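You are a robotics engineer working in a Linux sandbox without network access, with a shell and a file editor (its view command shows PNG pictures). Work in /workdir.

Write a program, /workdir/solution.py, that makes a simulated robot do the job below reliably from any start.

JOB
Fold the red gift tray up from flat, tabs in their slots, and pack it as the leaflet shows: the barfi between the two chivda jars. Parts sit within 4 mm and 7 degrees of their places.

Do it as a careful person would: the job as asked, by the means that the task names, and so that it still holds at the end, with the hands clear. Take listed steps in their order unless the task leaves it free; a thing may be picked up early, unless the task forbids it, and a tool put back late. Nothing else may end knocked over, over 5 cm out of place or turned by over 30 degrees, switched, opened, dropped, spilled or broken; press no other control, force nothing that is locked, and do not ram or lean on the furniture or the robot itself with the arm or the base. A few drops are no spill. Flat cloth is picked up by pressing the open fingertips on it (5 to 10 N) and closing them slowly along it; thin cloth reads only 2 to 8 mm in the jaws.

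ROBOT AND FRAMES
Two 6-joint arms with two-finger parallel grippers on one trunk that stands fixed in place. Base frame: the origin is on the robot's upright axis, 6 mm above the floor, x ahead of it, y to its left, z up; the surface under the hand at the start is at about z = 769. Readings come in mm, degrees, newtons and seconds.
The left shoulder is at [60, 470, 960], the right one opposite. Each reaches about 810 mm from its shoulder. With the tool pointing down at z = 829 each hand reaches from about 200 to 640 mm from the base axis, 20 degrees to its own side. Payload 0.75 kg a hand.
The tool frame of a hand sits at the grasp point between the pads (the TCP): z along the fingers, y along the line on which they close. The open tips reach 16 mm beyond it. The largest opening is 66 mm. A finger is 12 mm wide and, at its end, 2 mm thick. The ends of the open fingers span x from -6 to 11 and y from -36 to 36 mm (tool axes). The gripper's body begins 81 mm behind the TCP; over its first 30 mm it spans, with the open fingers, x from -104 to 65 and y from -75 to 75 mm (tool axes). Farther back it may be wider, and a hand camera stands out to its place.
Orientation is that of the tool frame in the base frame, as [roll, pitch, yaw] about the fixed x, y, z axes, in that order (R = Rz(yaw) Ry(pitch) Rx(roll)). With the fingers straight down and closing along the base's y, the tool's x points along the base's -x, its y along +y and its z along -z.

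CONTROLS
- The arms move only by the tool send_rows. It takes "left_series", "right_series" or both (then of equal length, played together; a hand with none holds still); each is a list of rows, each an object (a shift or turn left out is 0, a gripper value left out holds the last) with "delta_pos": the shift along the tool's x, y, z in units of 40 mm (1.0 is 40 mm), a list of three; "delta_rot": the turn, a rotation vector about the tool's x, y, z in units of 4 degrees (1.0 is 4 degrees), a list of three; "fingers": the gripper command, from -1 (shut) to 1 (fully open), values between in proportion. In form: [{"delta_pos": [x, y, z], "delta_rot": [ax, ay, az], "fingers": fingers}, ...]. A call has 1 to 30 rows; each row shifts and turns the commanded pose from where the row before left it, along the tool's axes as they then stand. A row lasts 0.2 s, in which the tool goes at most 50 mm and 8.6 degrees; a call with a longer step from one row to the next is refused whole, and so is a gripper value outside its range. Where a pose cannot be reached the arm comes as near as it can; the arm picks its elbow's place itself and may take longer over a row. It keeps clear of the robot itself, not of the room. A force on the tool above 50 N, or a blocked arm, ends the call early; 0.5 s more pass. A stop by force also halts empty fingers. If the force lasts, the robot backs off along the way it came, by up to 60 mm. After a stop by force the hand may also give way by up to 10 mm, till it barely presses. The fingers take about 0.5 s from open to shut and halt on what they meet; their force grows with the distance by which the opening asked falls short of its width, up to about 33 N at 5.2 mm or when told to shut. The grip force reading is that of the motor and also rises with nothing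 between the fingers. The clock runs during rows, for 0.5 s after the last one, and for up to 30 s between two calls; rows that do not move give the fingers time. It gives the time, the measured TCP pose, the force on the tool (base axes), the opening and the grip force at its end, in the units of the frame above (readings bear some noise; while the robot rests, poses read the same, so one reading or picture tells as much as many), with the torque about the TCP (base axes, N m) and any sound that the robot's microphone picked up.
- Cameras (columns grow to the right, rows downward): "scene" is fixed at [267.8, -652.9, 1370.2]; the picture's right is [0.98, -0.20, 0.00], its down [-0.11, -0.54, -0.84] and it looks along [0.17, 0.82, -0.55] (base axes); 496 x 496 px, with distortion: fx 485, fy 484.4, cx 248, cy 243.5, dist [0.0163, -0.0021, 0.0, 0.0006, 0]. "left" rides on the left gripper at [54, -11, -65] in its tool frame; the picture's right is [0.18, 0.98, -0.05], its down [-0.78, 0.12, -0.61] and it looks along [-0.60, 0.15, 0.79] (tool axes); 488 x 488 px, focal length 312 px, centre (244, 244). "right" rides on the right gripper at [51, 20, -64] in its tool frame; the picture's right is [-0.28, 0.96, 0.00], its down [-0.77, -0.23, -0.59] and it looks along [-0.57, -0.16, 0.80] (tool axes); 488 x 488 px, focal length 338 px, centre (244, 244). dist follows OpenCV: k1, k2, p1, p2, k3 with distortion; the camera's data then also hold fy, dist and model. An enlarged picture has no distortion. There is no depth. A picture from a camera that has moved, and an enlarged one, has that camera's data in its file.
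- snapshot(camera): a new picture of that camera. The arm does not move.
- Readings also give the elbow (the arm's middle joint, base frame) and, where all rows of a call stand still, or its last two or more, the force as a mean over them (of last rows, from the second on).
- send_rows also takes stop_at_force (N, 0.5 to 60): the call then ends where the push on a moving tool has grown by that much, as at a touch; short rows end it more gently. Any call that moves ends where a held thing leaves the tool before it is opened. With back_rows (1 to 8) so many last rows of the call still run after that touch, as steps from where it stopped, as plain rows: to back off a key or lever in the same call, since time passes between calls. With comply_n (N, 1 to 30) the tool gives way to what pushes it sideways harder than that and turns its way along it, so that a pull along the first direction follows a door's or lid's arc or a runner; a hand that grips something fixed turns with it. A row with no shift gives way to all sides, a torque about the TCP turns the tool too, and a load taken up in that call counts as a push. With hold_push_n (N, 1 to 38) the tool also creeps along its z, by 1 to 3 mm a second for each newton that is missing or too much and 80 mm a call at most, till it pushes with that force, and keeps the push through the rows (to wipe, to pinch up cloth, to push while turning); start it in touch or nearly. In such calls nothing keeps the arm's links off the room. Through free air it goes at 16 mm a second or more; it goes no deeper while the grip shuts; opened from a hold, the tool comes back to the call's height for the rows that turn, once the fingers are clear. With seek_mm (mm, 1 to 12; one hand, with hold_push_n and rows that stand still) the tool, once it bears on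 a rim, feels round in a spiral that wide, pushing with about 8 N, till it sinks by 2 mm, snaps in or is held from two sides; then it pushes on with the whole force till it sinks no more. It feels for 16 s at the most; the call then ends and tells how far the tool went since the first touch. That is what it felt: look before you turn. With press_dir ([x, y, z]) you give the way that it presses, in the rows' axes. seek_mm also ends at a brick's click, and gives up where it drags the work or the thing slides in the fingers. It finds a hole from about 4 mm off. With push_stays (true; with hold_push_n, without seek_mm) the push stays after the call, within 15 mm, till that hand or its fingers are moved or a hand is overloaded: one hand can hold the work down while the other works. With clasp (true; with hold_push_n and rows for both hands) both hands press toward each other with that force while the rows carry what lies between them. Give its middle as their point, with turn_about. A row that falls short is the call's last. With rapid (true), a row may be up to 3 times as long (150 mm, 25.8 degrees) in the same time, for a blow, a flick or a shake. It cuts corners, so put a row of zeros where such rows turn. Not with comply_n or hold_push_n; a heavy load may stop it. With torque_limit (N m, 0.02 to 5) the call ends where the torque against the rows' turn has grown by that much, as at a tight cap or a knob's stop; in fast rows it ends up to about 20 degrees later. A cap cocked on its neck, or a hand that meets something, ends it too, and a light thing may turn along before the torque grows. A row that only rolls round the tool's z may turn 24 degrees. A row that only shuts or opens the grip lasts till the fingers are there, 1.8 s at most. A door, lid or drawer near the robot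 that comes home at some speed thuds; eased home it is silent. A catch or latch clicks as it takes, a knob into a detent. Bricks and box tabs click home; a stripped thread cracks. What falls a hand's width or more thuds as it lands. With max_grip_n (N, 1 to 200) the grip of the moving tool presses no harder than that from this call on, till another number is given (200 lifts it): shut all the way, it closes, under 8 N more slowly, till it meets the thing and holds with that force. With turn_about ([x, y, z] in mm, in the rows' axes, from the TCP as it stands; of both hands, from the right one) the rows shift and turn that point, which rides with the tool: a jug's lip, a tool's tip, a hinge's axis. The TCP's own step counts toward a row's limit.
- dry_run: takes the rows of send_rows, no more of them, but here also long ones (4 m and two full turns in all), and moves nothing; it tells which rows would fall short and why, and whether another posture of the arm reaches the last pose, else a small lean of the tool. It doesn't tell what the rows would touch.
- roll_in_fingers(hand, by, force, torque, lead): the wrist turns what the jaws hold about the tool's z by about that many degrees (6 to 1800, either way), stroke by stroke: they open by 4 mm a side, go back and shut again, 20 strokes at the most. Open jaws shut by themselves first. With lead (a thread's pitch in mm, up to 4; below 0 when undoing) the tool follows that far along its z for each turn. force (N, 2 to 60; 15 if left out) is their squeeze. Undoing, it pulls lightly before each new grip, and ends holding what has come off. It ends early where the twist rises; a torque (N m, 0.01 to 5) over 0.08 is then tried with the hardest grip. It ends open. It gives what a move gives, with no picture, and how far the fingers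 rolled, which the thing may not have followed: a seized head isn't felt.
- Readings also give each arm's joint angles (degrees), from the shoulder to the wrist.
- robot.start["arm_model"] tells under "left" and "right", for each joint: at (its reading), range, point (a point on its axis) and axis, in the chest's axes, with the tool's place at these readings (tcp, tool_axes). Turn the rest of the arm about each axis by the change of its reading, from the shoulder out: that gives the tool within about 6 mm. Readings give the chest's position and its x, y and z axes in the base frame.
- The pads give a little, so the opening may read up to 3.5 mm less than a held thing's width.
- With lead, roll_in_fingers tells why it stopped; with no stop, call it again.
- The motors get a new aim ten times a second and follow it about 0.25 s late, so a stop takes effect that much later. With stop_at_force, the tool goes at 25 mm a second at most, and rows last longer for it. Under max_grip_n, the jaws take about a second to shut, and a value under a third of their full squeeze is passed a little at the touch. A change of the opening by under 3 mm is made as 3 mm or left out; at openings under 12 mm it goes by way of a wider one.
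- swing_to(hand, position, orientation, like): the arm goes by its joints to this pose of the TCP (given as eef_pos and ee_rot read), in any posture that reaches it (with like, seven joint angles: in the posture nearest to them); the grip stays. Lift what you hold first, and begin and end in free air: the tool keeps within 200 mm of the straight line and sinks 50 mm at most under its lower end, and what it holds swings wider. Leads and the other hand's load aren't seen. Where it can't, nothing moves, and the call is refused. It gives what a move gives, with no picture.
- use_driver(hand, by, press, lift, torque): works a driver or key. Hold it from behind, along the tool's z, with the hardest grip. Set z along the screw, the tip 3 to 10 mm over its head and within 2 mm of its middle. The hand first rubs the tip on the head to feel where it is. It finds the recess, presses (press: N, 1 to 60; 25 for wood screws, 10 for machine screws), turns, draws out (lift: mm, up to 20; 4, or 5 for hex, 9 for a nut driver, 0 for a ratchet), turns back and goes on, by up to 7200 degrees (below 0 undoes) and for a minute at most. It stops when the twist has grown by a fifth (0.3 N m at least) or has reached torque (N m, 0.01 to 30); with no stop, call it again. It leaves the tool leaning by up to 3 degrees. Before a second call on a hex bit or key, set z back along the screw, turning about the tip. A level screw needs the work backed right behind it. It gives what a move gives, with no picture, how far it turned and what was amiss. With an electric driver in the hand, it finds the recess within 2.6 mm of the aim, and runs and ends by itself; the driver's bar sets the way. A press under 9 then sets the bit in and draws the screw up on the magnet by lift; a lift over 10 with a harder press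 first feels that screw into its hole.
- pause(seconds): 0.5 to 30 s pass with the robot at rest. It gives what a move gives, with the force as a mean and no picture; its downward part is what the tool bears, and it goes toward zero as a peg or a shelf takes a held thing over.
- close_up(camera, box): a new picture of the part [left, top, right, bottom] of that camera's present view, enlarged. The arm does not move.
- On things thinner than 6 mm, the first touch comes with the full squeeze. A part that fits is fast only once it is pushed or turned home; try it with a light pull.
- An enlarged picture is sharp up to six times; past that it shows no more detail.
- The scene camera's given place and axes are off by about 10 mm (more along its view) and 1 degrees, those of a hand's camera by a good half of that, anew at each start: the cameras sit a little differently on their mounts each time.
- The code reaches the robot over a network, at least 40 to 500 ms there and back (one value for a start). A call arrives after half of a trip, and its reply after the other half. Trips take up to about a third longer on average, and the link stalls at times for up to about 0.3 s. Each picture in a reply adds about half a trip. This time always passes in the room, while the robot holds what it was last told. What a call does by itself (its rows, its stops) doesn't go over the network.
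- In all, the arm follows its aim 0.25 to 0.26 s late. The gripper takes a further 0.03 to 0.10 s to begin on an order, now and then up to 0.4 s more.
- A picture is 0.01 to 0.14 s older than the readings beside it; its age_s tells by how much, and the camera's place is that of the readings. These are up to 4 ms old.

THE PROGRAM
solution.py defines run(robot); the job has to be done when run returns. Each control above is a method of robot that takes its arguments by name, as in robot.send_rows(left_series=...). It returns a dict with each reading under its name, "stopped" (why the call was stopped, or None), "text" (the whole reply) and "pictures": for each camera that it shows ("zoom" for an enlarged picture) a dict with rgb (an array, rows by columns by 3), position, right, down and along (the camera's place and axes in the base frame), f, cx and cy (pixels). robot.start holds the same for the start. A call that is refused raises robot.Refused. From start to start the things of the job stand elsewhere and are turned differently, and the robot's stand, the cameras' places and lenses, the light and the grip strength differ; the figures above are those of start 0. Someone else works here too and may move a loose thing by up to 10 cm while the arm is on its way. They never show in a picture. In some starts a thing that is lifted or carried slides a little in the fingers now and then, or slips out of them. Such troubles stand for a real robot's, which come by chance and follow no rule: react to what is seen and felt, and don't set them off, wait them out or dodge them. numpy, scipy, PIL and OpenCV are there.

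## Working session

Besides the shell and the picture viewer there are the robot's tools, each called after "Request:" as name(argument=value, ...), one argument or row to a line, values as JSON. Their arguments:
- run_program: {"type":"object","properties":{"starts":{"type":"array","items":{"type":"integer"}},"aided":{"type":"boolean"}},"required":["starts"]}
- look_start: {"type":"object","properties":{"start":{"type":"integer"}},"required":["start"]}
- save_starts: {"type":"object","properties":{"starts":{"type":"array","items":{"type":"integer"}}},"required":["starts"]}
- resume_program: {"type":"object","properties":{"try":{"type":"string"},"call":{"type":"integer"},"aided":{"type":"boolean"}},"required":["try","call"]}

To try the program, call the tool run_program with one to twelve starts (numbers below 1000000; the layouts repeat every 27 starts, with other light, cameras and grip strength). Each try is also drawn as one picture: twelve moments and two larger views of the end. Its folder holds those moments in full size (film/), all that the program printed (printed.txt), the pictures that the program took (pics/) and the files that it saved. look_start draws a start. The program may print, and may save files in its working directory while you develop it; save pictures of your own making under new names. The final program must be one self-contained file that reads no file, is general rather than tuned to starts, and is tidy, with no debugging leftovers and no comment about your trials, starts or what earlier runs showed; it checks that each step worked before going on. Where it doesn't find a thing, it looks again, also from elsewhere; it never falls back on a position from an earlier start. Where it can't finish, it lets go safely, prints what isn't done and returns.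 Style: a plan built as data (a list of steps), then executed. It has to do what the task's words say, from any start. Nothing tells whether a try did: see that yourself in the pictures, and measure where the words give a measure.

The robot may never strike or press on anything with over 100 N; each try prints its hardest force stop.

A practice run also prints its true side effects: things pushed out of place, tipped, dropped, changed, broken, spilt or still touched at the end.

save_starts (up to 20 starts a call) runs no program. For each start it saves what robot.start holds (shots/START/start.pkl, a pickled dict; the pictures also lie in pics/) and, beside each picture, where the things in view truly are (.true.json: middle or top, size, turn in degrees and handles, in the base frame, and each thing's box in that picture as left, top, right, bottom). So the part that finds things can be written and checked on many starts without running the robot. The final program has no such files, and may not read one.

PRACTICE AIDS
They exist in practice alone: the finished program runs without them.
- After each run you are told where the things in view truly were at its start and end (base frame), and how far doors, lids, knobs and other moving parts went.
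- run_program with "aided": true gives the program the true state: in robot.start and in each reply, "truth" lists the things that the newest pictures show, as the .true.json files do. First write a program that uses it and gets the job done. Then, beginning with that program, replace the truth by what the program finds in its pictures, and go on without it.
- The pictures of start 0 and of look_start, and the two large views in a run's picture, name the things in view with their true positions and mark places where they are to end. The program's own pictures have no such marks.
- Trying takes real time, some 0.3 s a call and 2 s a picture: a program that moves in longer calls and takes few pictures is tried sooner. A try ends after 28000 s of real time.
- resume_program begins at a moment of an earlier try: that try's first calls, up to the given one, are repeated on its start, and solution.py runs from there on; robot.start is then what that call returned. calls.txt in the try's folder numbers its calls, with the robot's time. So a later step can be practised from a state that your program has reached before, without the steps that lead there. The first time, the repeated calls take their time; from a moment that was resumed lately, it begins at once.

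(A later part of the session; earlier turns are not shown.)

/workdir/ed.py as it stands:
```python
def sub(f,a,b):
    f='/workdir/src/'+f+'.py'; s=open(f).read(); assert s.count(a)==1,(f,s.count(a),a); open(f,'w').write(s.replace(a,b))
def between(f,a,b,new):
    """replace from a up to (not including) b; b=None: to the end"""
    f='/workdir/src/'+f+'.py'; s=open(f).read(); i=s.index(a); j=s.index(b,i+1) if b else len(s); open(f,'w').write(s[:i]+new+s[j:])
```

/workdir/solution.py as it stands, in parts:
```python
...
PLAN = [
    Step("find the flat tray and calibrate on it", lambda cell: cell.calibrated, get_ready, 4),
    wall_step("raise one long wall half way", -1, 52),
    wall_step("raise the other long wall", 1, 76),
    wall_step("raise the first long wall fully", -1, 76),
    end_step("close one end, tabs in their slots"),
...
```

```bash
cd /workdir && cat src/i_item.py src/j_pack.py
```

```text
# ---------------------------------------------------------------- the sweets

BOARD = 10.5  # thickness of the board on which they wait
RING = np.array([(*ray(a), 0) for a in range(0, 360, 10)])


class Item:
    """A thing to be packed; place is the pose of the middle of its base, and turns are those that leave it the same."""

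    def __init__(self, place):
        self.place = place

    def moved(self, T):
        return type(self)(T @ self.place)

    def is_in(self, tray):
        return bool(tray.holds(self.place[:3, 3]))

    def like(self, place):
        """Its place, turned as nearly as can be like another."""
        return min((self.place @ level(0, 0, 0, yaw) for yaw in self.turns), key=lambda turned: gap(turned, place)[1])


class Barfi(Item):
    name, width, height, squeeze = "barfi", 45.0, 32.0, 6
    hull = np.array([(x, y, z) for x in (-45, 45) for y in (-22.5, 22.5) for z in (0, 32)])
    turns = (0, 180)
    holds = [((x, 0, 16), tilt) for x in (0, -7, 7) for tilt in (0, -10, 10, -20, 20)]  # held nearer an end, it would swing down

    def distance(self, points):
        p = apply(inv(self.place), points)
        return np.maximum((np.abs(p[..., :2]) - self.hull[-1, :2]).max(-1), p[..., 2] - self.height)


class Jar(Item):
    name, width, height, squeeze = "jar", 52.0, 51.0, 12
    hull = np.vstack([26 * RING, 26 * RING + 51 * Z])
    turns = range(0, 360, 15)
    holds = [((0, 0, 31), 0)]

    def distance(self, points):
        p = points - self.place[:3, 3]
        return np.maximum(np.linalg.norm(p[..., :2], axis=-1) - self.width / 2, p[..., 2] - self.height)


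def sight_jars(view, floors):
    """The jars that stand in a view. They are told by their round edges, since a lid may glare white."""
    smooth = cv2.GaussianBlur(np.float32(view.rgb), (0, 0), 1.0)
    dy, dx = np.gradient(np.log(smooth + 25), axis=(0, 1))
    edges = ((dx + 1j * dy) ** 2).sum(2) / ((dx ** 2 + dy ** 2).sum(2) + 0.04 ** 2)
    yellow, free = np.float32(tint(view.rgb, "yellow")[1]), np.float32(view.free)

    def score(spots):
        near = (view.camera[:3, 3] - spots) @ RING.T > Jar.width / 2
        total = seen = whole = 0
        for radius, z, weight in ((25.7, 49.7, 1.0 * ~near), (24.7, 50.7, 0.4 * near), (26, 39, 0.4 * near), (24.8, 1, 0.4 * near)):
            pixels = view.project(spots[:, None] + radius * RING + z * Z)
            along = (np.roll(pixels, 1, 1) - np.roll(pixels, -1, 1)) @ (1, 1j) + 1e-9
            shown = weight * sample(free, pixels)
            total = total - (shown * (sample(edges, pixels) * along.conj() / along).real).sum(1)
            seen, whole = seen + shown.sum(1), whole + weight.sum(1)
        return total / np.maximum(seen, 0.6 * whole)

    def share(picture, spot, *rings):
        return sample(picture, view.project(spot + np.vstack([radius * RING + z * Z for radius, z in rings]))).mean()

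    lit = (yellow > 0) | (smooth[..., 0] > min(235, 1.15 * np.median(smooth[..., 0]))) & (smooth[..., 1] > 0.75 * smooth[..., 0])
    lids = 3 * np.argwhere((lit & (np.abs(edges) < 0.3))[::3, ::3])[:, ::-1]
    rough, jars = score(view.on_plane(lids, floors.middle + Jar.height) - Jar.height * Z), []
    fine = np.array([(x, y, -Jar.height) for x in np.arange(-4, 4.1, 0.4) for y in np.arange(-4, 4.1, 0.4)])
    while len(jars) < 2 and rough.max(initial=0) > 0.35:
        lid = lids[None, np.argmax(rough)]
        spots = np.vstack([view.on_plane(lid, z + Jar.height) + fine for z in floors.heights])
        scores = score(spots) - floors.surprise(spots)
        spot = spots[np.argmax(scores)]
        side_hidden = unit(view.camera[:3, 3] - spot)[2] > 0.93
        needed = 0.55 if share(yellow, spot, (24, 45), (22, 25)) > 0.1 else 0.75 if side_hidden else 1
        found = scores.max() > needed and share(free * (~lit | (np.abs(edges) > 0.75)), spot, (5, 51), (12, 51), (18, 51)) < 0.2
        DEBUG.append((scores.max(), found))  # DEV
        if found:
            jars.append(Jar(pose(None, spot)))
        rough[np.linalg.norm(lids - lid, axis=1) < (35 if found else 10) * view.scale(spot)] = 0
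    return jars


DEBUG = []  # DEV


def sight_barfi(view, floors):
    """The barfi, as a list, if it lies in a view. It is told by the white frame on its purple top or, where that glares, by its rim."""
    corners = np.array([(1, 1, 1), (-1, 1, 1), (-1, -1, 1), (1, -1, 1)])
    outline = np.vstack([np.linspace(a, b, n, False) for a, b, n in zip(corners, np.roll(corners, -1, 0), (16, 10, 16, 10))])
    green, free = np.float32(view.rgb[..., 1]), np.float32(view.free)
    green = cv2.GaussianBlur(np.log((green + 25) / (310 - green)), (0, 0), 0.5)
    glare = np.uint8(cv2.erode(view.rgb, np.ones((5, 5))).min(2) > 195)
    shifts = np.array([(x, y, 0) for x in range(-72, 73, 3) for y in range(-72, 73, 3) if math.hypot(x, y) < 73])
    lengthwise = np.array([(x, y, 0) for x in range(-30, 31) for y in range(-3, 4)])

    def score(marks, spots, yaw):
        frame, rim = (view.project(spots[..., None, :] + outline * half @ turn(Z, yaw).T) for half in ((41.2, 18.8, 32), Barfi.hull[-1]))
        shown, evidence = sample(free, frame), np.maximum(sample(marks[0], frame), sample(marks[1], rim))
        return (shown * np.tanh(4 * evidence)).sum(-1) / np.maximum(shown.sum(-1), 0.7 * len(outline))

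    def under(patch, z):
        top = view.on_plane(np.argwhere(patch)[:, ::-1], z + Barfi.height)
        return np.average(top, axis=0, weights=apply(inv(view.camera), top)[:, 2] ** 3) - Barfi.height * Z

    def best(spots):
        rough = np.array([score(blurred, spots, yaw) for yaw in range(0, 180, 4)])
        step, i = np.unravel_index(np.argmax(rough), rough.shape)
        spots = spots[i] + lengthwise @ turn(Z, 4 * step).T
        start = np.r_[spots[np.argmax(score(sharp, spots, 4 * step))], 4 * step]
        return descend(lambda x: floors.surprise(x[:3]) - score(sharp, x[:3], x[3]), start, (1, 1, 0, 1.5))

    for patch in view.patches("purple")[:3]:
        mm = view.scale(under(patch, floors.middle) + Barfi.height * Z)
        if patch.sum() < 500 * mm ** 2:
            continue
        box = np.ones([2 * int(1.5 * mm) + 3] * 2)
        plain = cv2.morphologyEx(green, cv2.MORPH_OPEN, box)
        lines = (green - plain) * cv2.dilate(np.uint8(view.strength > 0.02) | glare | patch, box)
        steps = np.maximum(0, np.hypot(*np.gradient(plain)) * mm - 0.1) * cv2.dilate(glare, np.ones((11, 11))) / 2
        blurred, sharp = ([cv2.GaussianBlur(mark, (0, 0), width) for mark in (lines, steps)] for width in (1.5 * mm, 0.8 * mm + 0.2))
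        x, cost = min((best(under(patch, z) + shifts) for z in floors.heights), key=lambda found: found[1])
        DEBUG.append((-cost, 2))  # DEV
        if cost < -0.55:
            return [Barfi(level(*x))]
    return []


class Floors:
    """The heights at which a thing may stand: on the table, in the tray or on the board."""

    def __init__(self, cell):
        self.cell, self.heights, self.middle = cell, cell.table + np.array([0, CARD, BOARD]), cell.table + BOARD / 2

    def surprise(self, spots):
        """How much better a thing has to fit if it does not stand at the height that is expected there."""
        inside = self.cell.tray.holds(spots)
        expected = self.heights[np.where(inside, 1, np.where(self.cell.map.room(spots) > 0, 0, 2))]
        return (np.abs(spots[..., 2] - expected) > 1) * np.where(inside, 0.5, 0.06)


def notice(cell, view):
    """Bring what is known of the sweets up to date with a view, and give those that it shows."""
    def behind_wall(item):
        top = apply(item.place, item.hull[item.hull[:, 2] > 0])
        return item.is_in(cell.tray) and not cell.tray.holds(view.on_plane(view.project(top), cell.table + HEIGHT)).all()

    def outdated(item):
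        in_sight = view.shows(apply(item.place, item.hull)) > 0.9 and not behind_wall(item)
        return in_sight or any(type(new) is type(item) is Barfi or gap(new.place, item.place)[0] < 35 for new in seen)

    floors = Floors(cell)
    seen = [item for item in sight_barfi(view, floors) + sight_jars(view, floors) if not behind_wall(item)]
    cell.items = seen + [item for item in cell.items if not outdated(item)]
    for item in seen:
        cell.map.take_as_low(item.place[:3, 3])
    return seen


# ---------------------------------------------------------------- packing

HOMES = [Barfi(level(0, 0, CARD, 90)), Jar(level(61.1, 0, CARD, 0)), Jar(level(-61.1, 0, CARD, 0))]  # in the tray's axes
LEEWAY = 3.3  # of the 4 mm allowed; the rest is for the error of measurement
# The edges of the two fingers when shut, in the tool's axes.
FINGERS = np.array([(3 + x * (6 + 0.22 * d), y * (1 + out * d), 16 - d) for d in range(0, 75, 9) for x in (-1, 0, 1) for y in (-1, 1) for out in (0.08, 0.42)])


def clearance(cell, arm, T, item):
    """How far the hand, open round an item, stays from the other items, the tray and the table."""
    fingers = FINGERS + np.sign(FINGERS[:, 1:2]) * (item.width / 2 + 7) * Y
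    body = np.vstack([HAND, (*arm.mount()[:3, 3], 15)])
    points, radii = apply(T, np.vstack([body[:, :3], fingers])), np.r_[body[:, 3], np.zeros(len(fingers))]
    things = [cell.tray] + [other for other in cell.items if other is not item]
    return min((points[:len(body), 2] - body[:, 3]).min() - cell.table - BOARD, *((thing.distance(points) - radii).min() for thing in things))


def grasps(item, most_lean):
    """Poses of the tool in an item's axes, each with how awkward it is, the easiest first."""
    options = [(abs(lean) + 0.3 * max(0, -lean) + 2.5 * abs(tilt) + 2 * abs(point[0]),
                at_tip(turn(Z, yaw) @ turn(X, tilt) @ turn(Y, lean) @ facing(-Z, Y), point))
               for point, tilt in item.holds for yaw in item.turns for lean in range(-most_lean, most_lean + 1, 5) if abs(tilt) <= most_lean / 2]
    return sorted(options, key=lambda option: option[0])


def before_grasp(T, back, aside=0.0):
    return T @ pose(None, (aside + max(0, back - 45) / 3, 0, -back))


def carry_path(cell, item, start, goal):
    """The places through which an item goes to a goal: low over the table if nothing is in its way."""
    things = [cell.tray] + [other for other in cell.items if other is not item]
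    for height in (BOARD + 16, HEIGHT + 16):
        path = [raised(P, cell.table + height - P[2, 3]) for t in np.linspace(0, 1, 9) for P in [blend(start, goal, t)]]
        room = [min(thing.distance(apply(P, item.hull)).min() for thing in things) for P in path]
        if min(room) > min(25, room[0] - 1, room[-1] - 1):
            break
    return [start, *path, goal]


def failures(cell, T):
    return sum(max(gap(T, failed)) < 25 for failed in cell.failed_grasps)


def plan_carry(cell, arm, item, goals, options):
    """The best of these grasps with which an arm can take an item to one of the goals, and that goal; None if there is none."""
    def risk(poses):
        return 1.5 * max(cell.map.intrusion(*arm.balls(T, OPEN)) for T in poses)

    best, plan = np.inf, None
    way_in = unit((arm.chain.shoulder - item.place[:3, 3]) * (1, 1, 0)) + Z / 3
    for cost, grasp in options:
        T = item.place @ grasp
        cost += 20 * failures(cell, T)
        if cost >= best or not arm.reaches(before_grasp(T, 90), T, stretch=0.975):
            continue
        room = clearance(cell, arm, T, item)
        cost += risk([T] + [pose(None, d * way_in) @ before_grasp(T, 90) for d in (0, 100, 200)])
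        for rank, goal in enumerate(goals * int(room > 7.5 and cost < best)):
            swung = turn(Z, heading(goal[:3, 3] - arm.chain.shoulder) - heading(T[:3, 3] - arm.chain.shoulder)) @ item.place[:3, :3]
            for place in sorted((goal @ level(0, 0, 0, yaw) for yaw in item.turns), key=lambda P: -np.trace(P[:3, :3].T @ swung))[:12]:
                total = cost + rank + gap(item.place, place)[1] / 30 + abs(arm.solve(T)[5]) / 60
                if total < best and arm.reaches(place @ grasp, stretch=0.975):
                    least = min(room, clearance(cell, arm, place @ grasp, item))
                    total += 3 * max(0, 14 - least)
                    path = [P @ grasp for P in carry_path(cell, item, item.place, place)] if least > 7.5 and total < best else None
                    if path and arm.reaches(*path, stretch=0.975) and (total := total + risk(path[2:8:2]) / 2) < best:
                        best, plan = total, (grasp, place)
    return plan


def close_in(cell, arm, item, grasp):
    """Bring a hand near an item in two stages, with a look after each. Gives the item as seen; None if things have moved.

    Where such looks keep failing though other views keep showing the item there, the last of those views is trusted."""
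    if arm.opening() < OPEN - 4:
        arm.grip(OPEN)
    aside = np.clip(apply(inv(grasp), item.hull)[:, 0].max() - 38, 0, 20)  # keeps all of the item in the picture
    for move, back, allowed in ((arm.swing, 90, 16), (arm.go, 45, 7)):
        T = item.place @ grasp
        move(before_grasp(T, back, aside))
        known = cell.items
        seen = [new for new in notice(cell, cell.hand_view(arm)) if type(new) is type(item) and max(gap(new.like(item.place), item.place)) < allowed]
        if seen and clearance(cell, arm, seen[0].like(item.place) @ grasp, seen[0]) > 4:
            seen[0].place, item = seen[0].like(item.place), seen[0]
        elif not seen and failures(cell, T) >= 3:
            cell.items = known
        else:
            print('   lost', item.name, len(seen))  # DEV
            cell.items = [other for other in cell.items if other is not item]
            cell.failed_grasps.append(T)
            arm.go(before_grasp(T, 90))
            return None
    return item


def pick_up(cell, arm, item, grasp):
    """Shut the fingers on an item, and give the grasp that they truly have."""
    T = item.place @ grasp
    arm.go(before_grasp(T, 45), (before_grasp(T, 30), item.width + 14), step=8, grip=item.squeeze)
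    arm.trim()
    cell.items.remove(item)
    if arm.lower(T):
        arm.grip(0, wait=7)
        if abs(arm.opening() - item.width) < 7:
            return grasp @ pose(None, (inv(T) @ arm.now())[:3, 3] * (1, 0, 1))
    cell.failed_grasps.append(T)
    raise Trouble(f"the fingers did not get round the {item.name}")


def set_down(cell, arm, item, grasp, goal):
    """Take the item in a hand to a goal and let it go there; tell whether the goal was free."""
    path = [P @ grasp for P in carry_path(cell, item, arm.aim @ inv(grasp), goal)]
    arm.go(path[1], step=12)
    arm.bias = np.zeros(3)
    arm.go(*path[2:-1], step=30, swivel=8)
    if not arm.lower(raised(path[-1], 12)):
        return False
    if cell.tray.holds(goal[:3, 3]):
        arm.settle(raised(path[-1], 4))
    arm.go(raised(path[-1], -1.5), step=4)
    if arm.opening() < item.width - 9:
        raise Trouble(f"the {item.name} has slipped out")
    cell.items.append(type(item)(goal))
    arm.grip(item.width + 14, wait=3)
    arm.go(before_grasp(arm.aim, 45), step=12)
    arm.rise(50)
    return True


def carry(cell, arm, item, grasp, goal):
    """Take an item to a goal. If it turns out to have been moved, only its new place is noted."""
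    cell.make_way(arm)
    item = close_in(cell, arm, item, grasp)
    if item:
        grasp = pick_up(cell, arm, item, grasp)
        if not set_down(cell, arm, item, grasp, goal):
            set_down(cell, arm, item, grasp, item.place)
            raise Trouble(f"something is in the {item.name}'s way")


def free_spots(cell, tray, items, within=np.inf):
    """Places on the bare table from which the left hand can take a thing up, the handiest for both arms first."""
    spots = np.array([(x, y, cell.table) for x in range(270, 560, 15) for y in range(-120, 400, 15)])
    spots = spots[(cell.map.room(spots) > 38) & ~tray.holds(spots) & np.all([thing.distance(spots) > 68 for thing in (tray, *items)], axis=0)]
    strain = np.array([max(0, cell.left.stretch(at_tip(facing(-Z, Y), p + 120 * Z)) - 0.955) for p in spots])
    costs = np.linalg.norm((spots - cell.right.chain.shoulder)[:, :2], axis=1) + 5 * np.maximum(0, 55 - cell.map.room(spots)) + 3000 * strain
    return [spots[i] for i in np.argsort(costs) if strain[i] < 0.04 and costs[i] < within]


def suits_packing(cell, tray, stretch):
    def poses(flip):
        return [raised(tray.place @ home.place @ at_tip(facing(-Z, flip * Y), 30 * Z), up) for up in (0, 90)]

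    for home in HOMES:
        if not easier_flip(cell.left, poses, stretch - 0.02):
            return False
    return len(free_spots(cell, tray, (), within=720 * stretch)) > 3


def set_aside(cell, arm, item):
    """Put an item on a free spot of the table, and tell whether that could be tried."""
    spots = free_spots(cell, cell.tray, cell.items)[:16:3]
    goals = [level(*p, heading(p - arm.chain.shoulder) + yaw) for p in spots for yaw in ((0,) if type(item) is Jar else (0, 45, -45))]
    plan = plan_carry(cell, arm, item, goals, grasps(item, 55))
    if plan:
        carry(cell, arm, item, *plan)
    return bool(plan)


def put_home(cell, item, home):
    plan = plan_carry(cell, cell.left, item, [cell.tray.place @ home.place], grasps(item, 15))
    if plan:
        carry(cell, cell.left, item, *plan)
        cell.placings.append(home)
        inspect(cell)
    return bool(plan)


def inspect(cell):
    """Measure what is in the finished tray against its rims: from straight above, and from aside for what glare has hidden."""
    expected, packed = sum(item.is_in(cell.tray) for item in cell.items), []
    cell.make_way(cell.left)
    for slant in (0, 15, -15):
        view = view_along(cell, 0, 310, slant)
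        look(cell, view)
        tray = cell.tray = centred(view, cell.tray)
        seen = [item.moved(inv(tray.place)) for item in notice(cell, view) if item.is_in(tray)]
        packed += [item for item in seen if all(gap(item.place, other.place)[0] > 25 for other in packed)]
        cell.items = [item for item in cell.items if not item.is_in(tray)] + [item.moved(tray.place) for item in packed]
        if len(packed) >= expected:
            return
    raise Trouble("not all that was put into the tray is seen in it")


def search(cell, found):
    """Look for the sweets, from one place after another, until found() holds."""
    cell.park_both()
    for x, y in ((470, -190), (400, 100), (450, 380)):
        if not found():
            notice(cell, cell.scene_view([(x + dx, y + dy, cell.table + 30) for dx in (-200, 200) for dy in (-170, 170)]))
    for x, y in ((430, -170), (560, -170), (400, 30), (430, -330), (400, 200), (400, 380)):
        arm = cell.right if y < 100 else cell.left
        if not found():
            cell.make_way(arm)
            if overlook(arm, np.array([x, y, cell.table + 40]), 380, above=cell.table + TableMap.TALL):
                notice(cell, cell.hand_view(arm))
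    if not found():
        raise Trouble("not all of the sweets were found")


def offset(cell, item, home):
    """By how many millimetres and degrees an item is off a place in the tray."""
    place = cell.tray.place @ home.place
    distance, angle = gap(item.like(place), place)
    return distance, angle * (type(item) is Barfi)


def is_home(cell, home, within=LEEWAY):
    return any(type(item) is type(home) and np.all(np.less(offset(cell, item, home), (within, 1.7 * within))) for item in cell.items)


def is_well_placed(cell, home):
    """An item is to begin with some of its leeway to spare, though less is asked of it with each try."""
    return is_home(cell, home, min(LEEWAY, 1.8 + 0.25 * cell.placings.count(home)))


def on_bare_table(cell, item):
    return cell.map.room(item.place[:3, 3]) > 0 and not item.is_in(cell.tray)


def pack(cell, home):
    """Make one move toward having an item at this place in the tray."""
    def candidates():
        return [item for item in cell.items if type(item) is type(home)
                and not any(other is not home and type(other) is type(item) and offset(cell, item, other)[0] < 30 for other in HOMES)]

    if not candidates():
        return search(cell, candidates)
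    item = min(candidates(), key=lambda item: (not item.is_in(cell.tray), offset(cell, item, home)[0]))
    if put_home(cell, item, home):
        return
    # Failing that, it is brought nearer; or its neighbours, or what stands where it could be put, are taken out of the way.
    movable = [other for other in cell.items if gap(other.place, item.place)[0] < 130 or on_bare_table(cell, other)]
    movable.sort(key=lambda other: gap(other.place, item.place)[0])
    for other in movable:
        for arm in (cell.left, cell.right) if on_bare_table(cell, other) else (cell.right, cell.left):
            if set_aside(cell, arm, other):
                return
    raise Trouble(f"the {item.name} is out of reach")
```

```bash
cd /workdir && head -20 solution.py; cat fin.sh; ls runs/097_start41; cat summ.py | head -30; grep -n "start [0-9]\|run [0-9]\|trial\|earlier" solution.py
```

```text
import contextlib
import math
import re
from collections import namedtuple
from functools import partial

import cv2
import numpy as np
from scipy.ndimage import grey_erosion, map_coordinates
from scipy.optimize import least_squares
from scipy.spatial.distance import cdist
from scipy.spatial.transform import Rotation

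X, Y, Z = np.eye(3)
SIDE = {"left": 1.0, "right": -1.0}


def unit(v):
    v = np.asarray(v, float)
    return v / np.linalg.norm(v)
cd /workdir; cat src/[a-z]_*.py | grep -v '# DEV' | python3 -c "
import sys,re; print(re.sub(r'\n{4,}','\n\n\n',sys.stdin.read()),end='')" > solution.py; python3 -m pyflakes solution.py 2>/dev/null; python3 -c "import solution"; wc -l solution.py
calls.txt
film
film.png
pics
printed.txt
solution.py
import json,sys,glob,numpy as np
def things(s):
    d={}
    for c in ['scene','left','right']:
        for t in json.load(open(f'shots/{s}/pics/000_{c}.true.json'))['things']:
            k=t['name']
            if k=='chivda jar': k+=str(t['centre'][0])
            d[k]=t
    return d
if __name__=='__main__':
  for s in sorted(int(x.split('/')[1]) for x in glob.glob('shots/*')):
    d=things(s)
    print('==',s)
    for k,t in d.items():
        if 'size' in t: print('  ',k,t.get('centre'),t['size'],t['yaw'],t['foot_top_z'])
388:        """The commands that take up an earlier one again after a stop."""
557:                    trial = x.copy()
558:                    trial[i] += sign * scale * steps[i]
559:                    value = cost(trial)
561:                        x, best = trial, value
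```

```bash
cd /workdir && cat > /tmp/e.py <<'E'
import sys; sys.path.insert(0,'/workdir')
from ed import *
sub('a_geom','import contextlib\n','''"""Fold the red gift tray up from flat, tabs in their slots, and pack the barfi between the two chivda jars.

The flat blank serves as the target on which both arms and their cameras are calibrated. The left hand then folds while
the right one holds the tray down, and after each stroke a model of the tray is fitted to a picture to see how far it got.
The steps are listed in PLAN, at the end of this file. Lengths are in millimetres, angles in degrees, forces in newtons.
"""
import contextlib
''')
sub('a_geom','''Rotation

X, Y, Z =''','''Rotation


# ---------------------------------------------------------------- geometry

X, Y, Z =''')
E
python3 /tmp/e.py; sed -i 's/\btrial\b/probe/g' src/c_see.py; sh fin.sh; head -26 solution.py; cp solution.py old/final_104.py
```

```text
2093 solution.py
"""Fold the red gift tray up from flat, tabs in their slots, and pack the barfi between the two chivda jars.

The flat blank serves as the target on which both arms and their cameras are calibrated. The left hand then folds while
the right one holds the tray down, and after each stroke a model of the tray is fitted to a picture to see how far it got.
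The steps are listed in PLAN, at the end of this file. Lengths are in millimetres, angles in degrees, forces in newtons.
"""
import contextlib
import math
import re
from collections import namedtuple
from functools import partial

import cv2
import numpy as np
from scipy.ndimage import grey_erosion, map_coordinates
from scipy.optimize import least_squares
from scipy.spatial.distance import cdist
from scipy.spatial.transform import Rotation


# ---------------------------------------------------------------- geometry

X, Y, Z = np.eye(3)
SIDE = {"left": 1.0, "right": -1.0}
```

Request:
run_program(
  starts=[1000,1003,1006,1009,1012,1015],
)

```text
start 1000: the program ran to its end; ended at 1020 s after 576 calls; force stops 1, the hardest at 52 N; side effects: none; picture: runs/104_start1000/film.png
truly, at the start (base frame, mm): gift tray middle [449.0, 283.0, 783.0], turned -101.0 degrees; barfi pack middle [541.0, -59.0, 808.0], turned 122.0 degrees; chivda jar middle [371.0, -60.0, 817.0], turned 83.0 degrees; chivda jar middle [447.0, -70.0, 817.0], turned 178.0 degrees; snack board middle [446.0, -80.0, 787.0], turned -87.0 degrees; gift tray right front ear middle [327.0, 168.0, 783.0], turned to 0.0 degrees (shut 90.0, open 0.0); gift tray front wall middle [350.0, 302.0, 783.0], turned to 0.0 degrees (shut 90.0, open 0.0); gift tray right inner wall middle [411.0, 77.0, 783.0], turned to 0.0 degrees (shut 90.0, open 0.0); gift tray right outer wall middle [424.0, 145.0, 783.0], turned to 0.0 degrees (shut 90.0, open 0.0); gift tray right wall top middle [417.0, 111.0, 783.0], turned to 0.0 degrees (shut 90.0, open 0.0); gift tray right back ear middle [522.0, 131.0, 783.0], turned to 0.0 degrees (shut 90.0, open 0.0); gift tray back wall middle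 [548.0, 264.0, 783.0], turned to 0.0 degrees (shut 90.0, open 0.0); gift tray left front ear middle [377.0, 435.0, 783.0], turned to 0.0 degrees (shut 90.0, open 0.0); gift tray left outer wall middle [475.0, 421.0, 783.0], turned to 0.0 degrees (shut 90.0, open 0.0); gift tray left wall top middle [482.0, 455.0, 783.0], turned to 0.0 degrees (shut 90.0, open 0.0); gift tray left back ear middle [572.0, 398.0, 783.0], turned to 0.0 degrees (shut 90.0, open 0.0)
truly, at the end (base frame, mm): gift tray middle [379.0, 261.0, 783.0], turned 61.0 degrees; barfi pack middle [378.0, 262.0, 800.0], turned 151.0 degrees; chivda jar middle [350.0, 208.0, 810.0], turned 87.0 degrees; chivda jar middle [409.0, 315.0, 810.0], turned -177.0 degrees; gift tray back wall middle [318.0, 295.0, 815.0], turned to 89.1 degrees (shut 90.0, open 0.0); gift tray right back ear middle [397.0, 371.0, 814.0], turned to 89.6 degrees (shut 90.0, open 0.0); gift tray left wall top middle [328.0, 169.0, 846.0], turned to 94.8 degrees (shut 90.0, open 0.0); gift tray right wall top middle [430.0, 353.0, 846.0], turned to 93.6 degrees (shut 90.0, open 0.0); gift tray left inner wall middle [330.0, 172.0, 814.0], turned to 84.7 degrees (shut 90.0, open 0.0); gift tray left outer wall middle [326.0, 166.0, 815.0], turned to 89.6 degrees (shut 90.0, open 0.0); gift tray right inner wall middle [428.0, 350.0, 814.0], turned to 85.8 degrees (shut 90.0, open 0.0); gift tray right outer wall middle [432.0, 356.0, 815.0], turned to 89.6 degrees (shut 90.0, open 0.0); gift tray front wall middle [440.0, 227.0, 815.0], turned to 89.1 degrees (shut 90.0, open 0.0); snack board middle [446.0, -80.0, 787.0], turned -87.0 degrees
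truly, parts that move: gift tray right front ear turns from 90 (shut) to 0 (open) degrees: 0 at the start, -24.6 to 133.2 on the way, 89.6 at the end; gift tray front wall turns from 90 (shut) to 0 (open) degrees: 0 at the start, 0 to 145.6 on the way, 89.1 at the end; gift tray right inner wall turns from 90 (shut) to 0 (open) degrees: 0 at the start, -0.1 to 136.1 on the way, 85.8 at the end; gift tray right outer wall turns from 90 (shut) to 0 (open) degrees: 0 at the start, -0.2 to 90.5 on the way, 89.6 at the end; gift tray right wall top turns from 90 (shut) to 0 (open) degrees: 0 at the start, -0.3 to 95 on the way, 93.6 at the end; gift tray right back ear turns from 90 (shut) to 0 (open) degrees: 0 at the start, -13.3 to 126.8 on the way, 89.6 at the end; gift tray back wall turns from 90 (shut) to 0 (open) degrees: 0 at the start, 0 to 142.3 on the way, 89.1 at the end; gift tray left front ear turns from 90 (shut) to 0 (open) degrees: 0 at the start, -24.6 to 133.5 on the way, 89.6 at the end
The tray is folded and packed.

start 1003: the program ran to its end; ended at 1022 s after 573 calls; force stops 0; side effects: none; picture: runs/104_start1003/film.png
truly, at the start (base frame, mm): gift tray middle [508.0, 225.0, 785.0], turned -105.0 degrees; barfi pack middle [573.0, -137.0, 810.0], turned -155.0 degrees; chivda jar middle [395.0, -116.0, 820.0], turned -92.0 degrees; chivda jar middle [475.0, -145.0, 820.0], turned 41.0 degrees; gift tray right front ear middle [377.0, 120.0, 785.0], turned to 0.0 degrees (shut 90.0, open 0.0); gift tray right wall top middle [462.0, 56.0, 785.0], turned to 0.0 degrees (shut 90.0, open 0.0); gift tray right inner wall middle [453.0, 23.0, 785.0], turned to 0.0 degrees (shut 90.0, open 0.0); gift tray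 right outer wall middle [471.0, 90.0, 785.0], turned to 0.0 degrees (shut 90.0, open 0.0); gift tray front wall middle [411.0, 251.0, 785.0], turned to 0.0 degrees (shut 90.0, open 0.0); gift tray right back ear middle [568.0, 68.0, 785.0], turned to 0.0 degrees (shut 90.0, open 0.0); snack board middle [481.0, -121.0, 789.0], turned -94.0 degrees; gift tray left front ear middle [448.0, 382.0, 785.0], turned to 0.0 degrees (shut 90.0, open 0.0)
truly, at the end (base frame, mm): gift tray middle [412.0, 207.0, 785.0], turned 91.0 degrees; barfi pack middle [412.0, 207.0, 802.0], turned -179.0 degrees; chivda jar middle [412.0, 268.0, 812.0], turned -95.0 degrees; chivda jar middle [413.0, 147.0, 812.0], turned 39.0 degrees; gift tray back wall middle [343.0, 206.0, 816.0], turned to 89.7 degrees (shut 90.0, open 0.0); gift tray left wall top middle [413.0, 102.0, 848.0], turned to 94.8 degrees (shut 90.0, open 0.0); gift tray left inner wall middle [413.0, 105.0, 816.0], turned to 85.0 degrees (shut 90.0, open 0.0); gift tray left outer wall middle [413.0, 98.0, 817.0], turned to 89.6 degrees (shut 90.0, open 0.0); gift tray right wall top middle [411.0, 312.0, 848.0], turned to 93.6 degrees (shut 90.0, open 0.0); gift tray right inner wall middle [411.0, 308.0, 816.0], turned to 85.8 degrees (shut 90.0, open 0.0); gift tray right outer wall middle [411.0, 315.0, 817.0], turned to 89.6 degrees (shut 90.0, open 0.0); gift tray left front ear middle [451.0, 102.0, 816.0], turned to 89.6 degrees (shut 90.0, open 0.0); tumbler middle [624.0, -327.0, 829.0], turned 8.0 degrees; snack board middle [481.0, -121.0, 789.0], turned -94.0 degrees; gift tray right front ear middle [449.0, 312.0, 816.0], turned to 89.6 degrees (shut 90.0, open 0.0); gift tray front wall middle [481.0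, 208.0, 816.0], turned to 89.2 degrees (shut 90.0, open 0.0)
truly, parts that move: gift tray right front ear turns from 90 (shut) to 0 (open) degrees: 0 at the start, -22.4 to 132.2 on the way, 89.6 at the end; gift tray right wall top turns from 90 (shut) to 0 (open) degrees: 0 at the start, -0.2 to 95.1 on the way, 93.6 at the end; gift tray right inner wall turns from 90 (shut) to 0 (open) degrees: 0 at the start, -0.2 to 139.7 on the way, 85.8 at the end; gift tray right outer wall turns from 90 (shut) to 0 (open) degrees: 0 at the start, -0.2 to 90.5 on the way, 89.6 at the end; gift tray front wall turns from 90 (shut) to 0 (open) degrees: 0 at the start, 0 to 145 on the way, 89.2 at the end; gift tray right back ear turns from 90 (shut) to 0 (open) degrees: 0 at the start, -13.6 to 133.4 on the way, 89.6 at the end; gift tray left front ear turns from 90 (shut) to 0 (open) degrees: 0 at the start, -22.4 to 132.8 on the way, 89.6 at the end; gift tray left outer wall turns from 90 (shut) to 0 (open) degrees: 0 at the start, -0.2 to 91.7 on the way, 89.6 at the end
Trouble while trying to close the other end, tabs in their slots: the left hand was stopped: stopped in row 8 (left hand): the arm was blocked (hand on something outside); the commanded pose is now the measured one.
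The tray is folded and packed.

start 1006: the program ran to its end; ended at 1094 s after 602 calls; force stops 0; side effects: none; picture: runs/104_start1006/film.png
truly, at the start (base frame, mm): gift tray middle [423.0, 322.0, 777.0], turned -89.0 degrees; barfi pack middle [606.0, -58.0, 802.0], turned 19.0 degrees; chivda jar middle [440.0, 0.0, 811.0], turned 123.0 degrees; chivda jar middle [505.0, -27.0, 811.0], turned 100.0 degrees; gift tray front wall middle [322.0, 320.0, 777.0], turned to 0.0 degrees (shut 90.0, open 0.0); gift tray right front ear middle [327.0, 184.0, 777.0], turned to 0.0 degrees (shut 90.0, open 0.0); gift tray right outer wall middle [426.0, 182.0, 777.0], turned to 0.0 degrees (shut 90.0, open 0.0); gift tray left front ear middle [321.0, 456.0, 777.0], turned to 0.0 degrees (shut 90.0, open 0.0); gift tray right wall top middle [427.0, 147.0, 777.0], turned to 0.0 degrees (shut 90.0, open 0.0); gift tray back wall middle [524.0, 324.0, 777.0], turned to 0.0 degrees (shut 90.0, open 0.0); gift tray left outer wall middle [420.0, 462.0, 777.0], turned to 0.0 degrees (shut 90.0, open 0.0); gift tray right inner wall middle [428.0, 113.0, 777.0], turned to 0.0 degrees (shut 90.0, open 0.0); gift tray right back ear middle [525.0, 188.0, 777.0], turned to 0.0 degrees (shut 90.0, open 0.0); gift tray left wall top middle [419.0, 497.0, 777.0], turned to 0.0 degrees (shut 90.0, open 0.0); gift tray left back ear middle [519.0, 460.0, 777.0], turned to 0.0 degrees (shut 90.0, open 0.0); gift tray left inner wall middle [418.0, 531.0, 777.0], turned to 0.0 degrees (shut 90.0, open 0.0)
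truly, at the end (base frame, mm): gift tray middle [363.0, 287.0, 777.0], turned 60.0 degrees; barfi pack middle [361.0, 289.0, 795.0], turned -30.0 degrees; chivda jar middle [394.0, 342.0, 804.0], turned 68.0 degrees; chivda jar middle [333.0, 237.0, 804.0], turned 118.0 degrees; gift tray back wall middle [303.0, 322.0, 809.0], turned to 89.3 degrees (shut 90.0, open 0.0); gift tray right wall top middle [416.0, 378.0, 840.0], turned to 93.6 degrees (shut 90.0, open 0.0); gift tray right back ear middle [382.0, 397.0, 808.0], turned to 89.6 degrees (shut 90.0, open 0.0); gift tray right inner wall middle [414.0, 375.0, 809.0], turned to 85.8 degrees (shut 90.0, open 0.0); gift tray right outer wall middle [417.0, 381.0, 809.0], turned to 89.6 degrees (shut 90.0, open 0.0); gift tray left wall top middle [311.0, 196.0, 840.0], turned to 94.0 degrees (shut 90.0, open 0.0); gift tray right front ear middle [449.0, 359.0, 808.0], turned to 89.6 degrees (shut 90.0, open 0.0); gift tray left inner wall middle [312.0, 199.0, 809.0], turned to 85.3 degrees (shut 90.0, open 0.0); gift tray left outer wall middle [309.0, 193.0, 809.0], turned to 89.6 degrees (shut 90.0, open 0.0); gift tray front wall middle [423.0, 253.0, 809.0], turned to 89.3 degrees (shut 90.0, open 0.0)
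truly, parts that move: gift tray front wall turns from 90 (shut) to 0 (open) degrees: 0 at the start, 0 to 146 on the way, 89.3 at the end; gift tray right front ear turns from 90 (shut) to 0 (open) degrees: 0 at the start, -24.2 to 139.8 on the way, 89.6 at the end; gift tray right outer wall turns from 90 (shut) to 0 (open) degrees: 0 at the start, -0.1 to 90.5 on the way, 89.6 at the end; gift tray left front ear turns from 90 (shut) to 0 (open) degrees: 0 at the start, -24.2 to 140.1 on the way, 89.6 at the end; gift tray right wall top turns from 90 (shut) to 0 (open) degrees: 0 at the start, -0.5 to 95.1 on the way, 93.6 at the end; gift tray back wall turns from 90 (shut) to 0 (open) degrees: 0 at the start, 0 to 142.5 on the way, 89.3 at the end; gift tray left outer wall turns from 90 (shut) to 0 (open) degrees: 0 at the start, -0.3 to 93.6 on the way, 89.6 at the end; gift tray right inner wall turns from 90 (shut) to 0 (open) degrees: 0 at the start, 0 to 137.9 on the way, 85.8 at the end
The tray is folded and packed.

start 1009: the program ran to its end; ended at 1171 s after 647 calls; force stops 0; side effects: none; picture: runs/104_start1009/film.png
truly, at the start (base frame, mm): gift tray middle [350.0, 280.0, 736.0], turned -85.0 degrees; barfi pack middle [477.0, -129.0, 761.0], turned 75.0 degrees; chivda jar middle [313.0, -127.0, 770.0], turned 35.0 degrees; chivda jar middle [383.0, -149.0, 770.0], turned -172.0 degrees; snack board middle [385.0, -134.0, 740.0], turned -92.0 degrees; gift tray right inner wall middle [367.0, 71.0, 736.0], turned to 0.0 degrees (shut 90.0, open 0.0); gift tray right wall top middle [364.0, 105.0, 736.0], turned to 0.0 degrees (shut 90.0, open 0.0); gift tray right outer wall middle [361.0, 140.0, 736.0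], turned to 0.0 degrees (shut 90.0, open 0.0); gift tray front wall middle [249.0, 271.0, 736.0], turned to 0.0 degrees (shut 90.0, open 0.0); gift tray back wall middle [450.0, 288.0, 736.0], turned to 0.0 degrees (shut 90.0, open 0.0); gift tray right front ear middle [262.0, 136.0, 736.0], turned to 0.0 degrees (shut 90.0, open 0.0); gift tray right back ear middle [460.0, 152.0, 736.0], turned to 0.0 degrees (shut 90.0, open 0.0); gift tray left outer wall middle [338.0, 419.0, 736.0], turned to 0.0 degrees (shut 90.0, open 0.0); gift tray left front ear middle [240.0, 407.0, 736.0], turned to 0.0 degrees (shut 90.0, open 0.0); gift tray left back ear middle [438.0, 423.0, 736.0], turned to 0.0 degrees (shut 90.0, open 0.0); gift tray left wall top middle [336.0, 454.0, 736.0], turned to 0.0 degrees (shut 90.0, open 0.0)
truly, at the end (base frame, mm): gift tray middle [334.0, 273.0, 736.0], turned 78.0 degrees; barfi pack middle [332.0, 273.0, 754.0], turned -12.0 degrees; chivda jar middle [345.0, 333.0, 763.0], turned 44.0 degrees; chivda jar middle [319.0, 214.0, 763.0], turned -159.0 degrees; gift tray left wall top middle [312.0, 170.0, 799.0], turned to 94.5 degrees (shut 90.0, open 0.0); gift tray back wall middle [266.0, 287.0, 768.0], turned to 89.2 degrees (shut 90.0, open 0.0); gift tray left outer wall middle [311.0, 167.0, 768.0], turned to 89.6 degrees (shut 90.0, open 0.0); gift tray left inner wall middle [313.0, 174.0, 768.0], turned to 84.8 degrees (shut 90.0, open 0.0); gift tray left front ear middle [349.0, 162.0, 767.0], turned to 89.6 degrees (shut 90.0, open 0.0); gift tray right wall top middle [356.0, 376.0, 799.0], turned to 93.7 degrees (shut 90.0, open 0.0); gift tray right back ear middle [318.0, 384.0, 767.0], turned to 89.6 degrees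 (shut 90.0, open 0.0); gift tray front wall middle [402.0, 258.0, 768.0], turned to 89.2 degrees (shut 90.0, open 0.0); gift tray right inner wall middle [355.0, 372.0, 768.0], turned to 85.6 degrees (shut 90.0, open 0.0); snack board middle [385.0, -134.0, 740.0], turned -92.0 degrees; gift tray right outer wall middle [356.0, 379.0, 768.0], turned to 89.6 degrees (shut 90.0, open 0.0); gift tray right front ear middle [393.0, 368.0, 767.0], turned to 89.6 degrees (shut 90.0, open 0.0)
truly, parts that move: gift tray right inner wall turns from 90 (shut) to 0 (open) degrees: 0 at the start, 0 to 136.4 on the way, 85.6 at the end; gift tray right wall top turns from 90 (shut) to 0 (open) degrees: 0 at the start, -0.3 to 95.1 on the way, 93.7 at the end; gift tray right outer wall turns from 90 (shut) to 0 (open) degrees: 0 at the start, -0.1 to 90.5 on the way, 89.6 at the end; gift tray front wall turns from 90 (shut) to 0 (open) degrees: 0 at the start, 0 to 144.5 on the way, 89.2 at the end; gift tray back wall turns from 90 (shut) to 0 (open) degrees: 0 at the start, 0 to 143.7 on the way, 89.2 at the end; gift tray right front ear turns from 90 (shut) to 0 (open) degrees: 0 at the start, -21.3 to 133.8 on the way, 89.6 at the end; gift tray right back ear turns from 90 (shut) to 0 (open) degrees: 0 at the start, -18.2 to 132.8 on the way, 89.6 at the end; gift tray left outer wall turns from 90 (shut) to 0 (open) degrees: 0 at the start, -0.2 to 94.7 on the way, 89.6 at the end
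The tray is folded and packed.

start 1012: the program ran to its end; ended at 939 s after 498 calls; force stops 0; side effects: none; picture: runs/104_start1012/film.png
truly, at the start (base frame, mm): gift tray middle [478.0, 247.0, 732.0], turned -103.0 degrees; barfi pack middle [477.0, -123.0, 757.0], turned -20.0 degrees; chivda jar middle [311.0, -110.0, 767.0], turned 45.0 degrees; chivda jar middle [385.0, -140.0, 767.0], turned 164.0 degrees; gift tray right front ear middle [351.0, 136.0, 732.0], turned to 0.0 degrees (shut 90.0, open 0.0); gift tray right outer wall middle [447.0, 110.0, 732.0], turned to 0.0 degrees (shut 90.0, open 0.0); gift tray right wall top middle [440.0, 76.0, 732.0], turned to 0.0 degrees (shut 90.0, open 0.0); snack board middle [397.0, -136.0, 736.0], turned -92.0 degrees; gift tray right inner wall middle [432.0, 43.0, 732.0], turned to 0.0 degrees (shut 90.0, open 0.0); gift tray front wall middle [379.0, 269.0, 732.0], turned to 0.0 degrees (shut 90.0, open 0.0); gift tray right back ear middle [545.0, 93.0, 732.0], turned to 0.0 degrees (shut 90.0, open 0.0); gift tray back wall middle [576.0, 225.0, 732.0], turned to 0.0 degrees (shut 90.0, open 0.0); gift tray left front ear middle [410.0, 401.0, 732.0], turned to 0.0 degrees (shut 90.0, open 0.0); gift tray left outer wall middle [508.0, 384.0, 732.0], turned to 0.0 degrees (shut 90.0, open 0.0); gift tray leaflet middle [714.0, 93.0, 870.0], turned -109.0 degrees
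truly, at the end (base frame, mm): gift tray middle [378.0, 221.0, 732.0], turned 62.0 degrees; barfi pack middle [379.0, 220.0, 750.0], turned -29.0 degrees; chivda jar middle [407.0, 274.0, 759.0], turned 148.0 degrees; chivda jar middle [348.0, 168.0, 759.0], turned 171.0 degrees; gift tray back wall middle [316.0, 254.0, 764.0], turned to 89.2 degrees (shut 90.0, open 0.0); gift tray right wall top middle [427.0, 313.0, 795.0], turned to 93.5 degrees (shut 90.0, open 0.0); snack board middle [397.0, -136.0, 736.0], turned -92.0 degrees; gift tray right inner wall middle [426.0, 310.0, 764.0], turned to 85.8 degrees (shut 90.0, open 0.0); gift tray left wall top middle [328.0, 128.0, 795.0], turned to 94.5 degrees (shut 90.0, open 0.0); gift tray right outer wall middle [429.0, 316.0, 764.0], turned to 89.6 degrees (shut 90.0, open 0.0); gift tray left inner wall middle [329.0, 131.0, 764.0], turned to 84.8 degrees (shut 90.0, open 0.0); gift tray left outer wall middle [326.0, 125.0, 764.0], turned to 89.6 degrees (shut 90.0, open 0.0)
truly, parts that move: gift tray right front ear turns from 90 (shut) to 0 (open) degrees: 0 at the start, -27.9 to 140 on the way, 89.6 at the end; gift tray right outer wall turns from 90 (shut) to 0 (open) degrees: 0 at the start, -0.1 to 90.5 on the way, 89.6 at the end; gift tray right wall top turns from 90 (shut) to 0 (open) degrees: 0 at the start, -0.4 to 95.1 on the way, 93.5 at the end; gift tray right inner wall turns from 90 (shut) to 0 (open) degrees: 0 at the start, -0.1 to 137.5 on the way, 85.8 at the end; gift tray front wall turns from 90 (shut) to 0 (open) degrees: 0 at the start, 0 to 147.2 on the way, 89.2 at the end; gift tray right back ear turns from 90 (shut) to 0 (open) degrees: 0 at the start, -15.4 to 126.9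 on the way, 89.6 at the end; gift tray back wall turns from 90 (shut) to 0 (open) degrees: 0 at the start, 0 to 144.3 on the way, 89.2 at the end; gift tray left front ear turns from 90 (shut) to 0 (open) degrees: 0 at the start, -27.9 to 140.6 on the way, 89.6 at the end
The tray is folded and packed.

start 1015: the program ran to its end; ended at 1272 s after 642 calls; force stops 2, the hardest at 54 N; side effects: none; picture: runs/104_start1015/film.png
truly, at the start (base frame, mm): gift tray middle [325.0, 264.0, 731.0], turned -87.0 degrees; barfi pack middle [534.0, -114.0, 755.0], turned -124.0 degrees; chivda jar middle [362.0, -111.0, 765.0], turned 133.0 degrees; chivda jar middle [442.0, -100.0, 765.0], turned 131.0 degrees; snack board middle [443.0, -111.0, 735.0], turned -85.0 degrees; gift tray right inner wall middle [337.0, 55.0, 731.0], turned to 0.0 degrees (shut 90.0, open 0.0); gift tray right wall top middle [335.0, 90.0, 731.0], turned to 0.0 degrees (shut 90.0, open 0.0); gift tray right outer wall middle [333.0, 125.0, 731.0], turned to 0.0 degrees (shut 90.0, open 0.0); gift tray right front ear middle [234.0, 123.0, 731.0], turned to 0.0 degrees (shut 90.0, open 0.0); gift tray right back ear middle [432.0, 134.0, 731.0], turned to 0.0 degrees (shut 90.0, open 0.0); gift tray front wall middle [224.0, 258.0, 731.0], turned to 0.0 degrees (shut 90.0, open 0.0); gift tray back wall middle [425.0, 270.0, 731.0], turned to 0.0 degrees (shut 90.0, open 0.0); gift tray left outer wall middle [317.0, 404.0, 731.0], turned to 0.0 degrees (shut 90.0, open 0.0); gift tray left front ear middle [218.0, 394.0, 731.0], turned to 0.0 degrees (shut 90.0, open 0.0); gift tray left back ear middle [416.0, 406.0, 731.0], turned to 0.0 degrees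 (shut 90.0, open 0.0); gift tray left wall top middle [315.0, 439.0, 731.0], turned to 0.0 degrees (shut 90.0, open 0.0)
truly, at the end (base frame, mm): gift tray middle [347.0, 254.0, 731.0], turned 70.0 degrees; barfi pack middle [347.0, 255.0, 749.0], turned 160.0 degrees; chivda jar middle [326.0, 196.0, 758.0], turned 165.0 degrees; chivda jar middle [367.0, 312.0, 758.0], turned 148.0 degrees; gift tray left wall top middle [311.0, 155.0, 794.0], turned to 94.8 degrees (shut 90.0, open 0.0); gift tray back wall middle [281.0, 278.0, 763.0], turned to 89.1 degrees (shut 90.0, open 0.0); gift tray left outer wall middle [310.0, 152.0, 763.0], turned to 89.6 degrees (shut 90.0, open 0.0); gift tray left inner wall middle [312.0, 159.0, 763.0], turned to 84.6 degrees (shut 90.0, open 0.0); gift tray right wall top middle [382.0, 353.0, 794.0], turned to 93.6 degrees (shut 90.0, open 0.0); gift tray right back ear middle [346.0, 366.0, 762.0], turned to 89.6 degrees (shut 90.0, open 0.0); gift tray front wall middle [412.0, 231.0, 763.0], turned to 89.1 degrees (shut 90.0, open 0.0); gift tray right inner wall middle [381.0, 350.0, 763.0], turned to 85.7 degrees (shut 90.0, open 0.0); gift tray right outer wall middle [383.0, 356.0, 763.0], turned to 89.6 degrees (shut 90.0, open 0.0); gift tray right front ear middle [418.0, 340.0, 762.0], turned to 89.6 degrees (shut 90.0, open 0.0); snack board middle [443.0, -111.0, 735.0], turned -85.0 degrees
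truly, parts that move: gift tray right inner wall turns from 90 (shut) to 0 (open) degrees: 0 at the start, 0 to 134.6 on the way, 85.7 at the end; gift tray right wall top turns from 90 (shut) to 0 (open) degrees: 0 at the start, -0.4 to 95.1 on the way, 93.6 at the end; gift tray right outer wall turns from 90 (shut) to 0 (open) degrees: 0 at the start, -0.1 to 90.5 on the way, 89.6 at the end; gift tray right front ear turns from 90 (shut) to 0 (open) degrees: 0 at the start, -19.5 to 134 on the way, 89.6 at the end; gift tray right back ear turns from 90 (shut) to 0 (open) degrees: 0 at the start, -17.1 to 133.1 on the way, 89.6 at the end; gift tray front wall turns from 90 (shut) to 0 (open) degrees: 0 at the start, 0 to 143.8 on the way, 89.1 at the end; gift tray back wall turns from 90 (shut) to 0 (open) degrees: 0 at the start, 0 to 142.8 on the way, 89.1 at the end; gift tray left outer wall turns from 90 (shut) to 0 (open) degrees: 0 at the start, -0.1 to 95.4 on the way, 89.6 at the end
Trouble while trying to close one end, tabs in their slots: the left hand was stopped: stopped in row 2 (left hand): the force on the tool passed its limit at 54 N (the readings are from after the stop); the commanded pose is now the measured one.
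Trouble while trying to close one end, tabs in their slots: the left hand was stopped: stopped in row 4 (left hand): the force on the tool passed its limit at 50 N (the readings are from after the stop); the commanded pose is now the measured one.
The tray is folded and packed.
```

```bash
cd /workdir && for r in runs/104_*; do echo "== $r"; cut -c1-170 $r/printed.txt; done
```

```text
== runs/104_start1000
The tray is folded and packed.
== runs/104_start1003
Trouble while trying to close the other end, tabs in their slots: the left hand was stopped: stopped in row 8 (left hand): the arm was blocked (hand on something outside)
The tray is folded and packed.
== runs/104_start1006
The tray is folded and packed.
== runs/104_start1009
The tray is folded and packed.
== runs/104_start1012
The tray is folded and packed.
== runs/104_start1015
Trouble while trying to close one end, tabs in their slots: the left hand was stopped: stopped in row 2 (left hand): the force on the tool passed its limit at 54 N (the r
Trouble while trying to close one end, tabs in their slots: the left hand was stopped: stopped in row 4 (left hand): the force on the tool passed its limit at 50 N (the r
The tray is folded and packed.
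```

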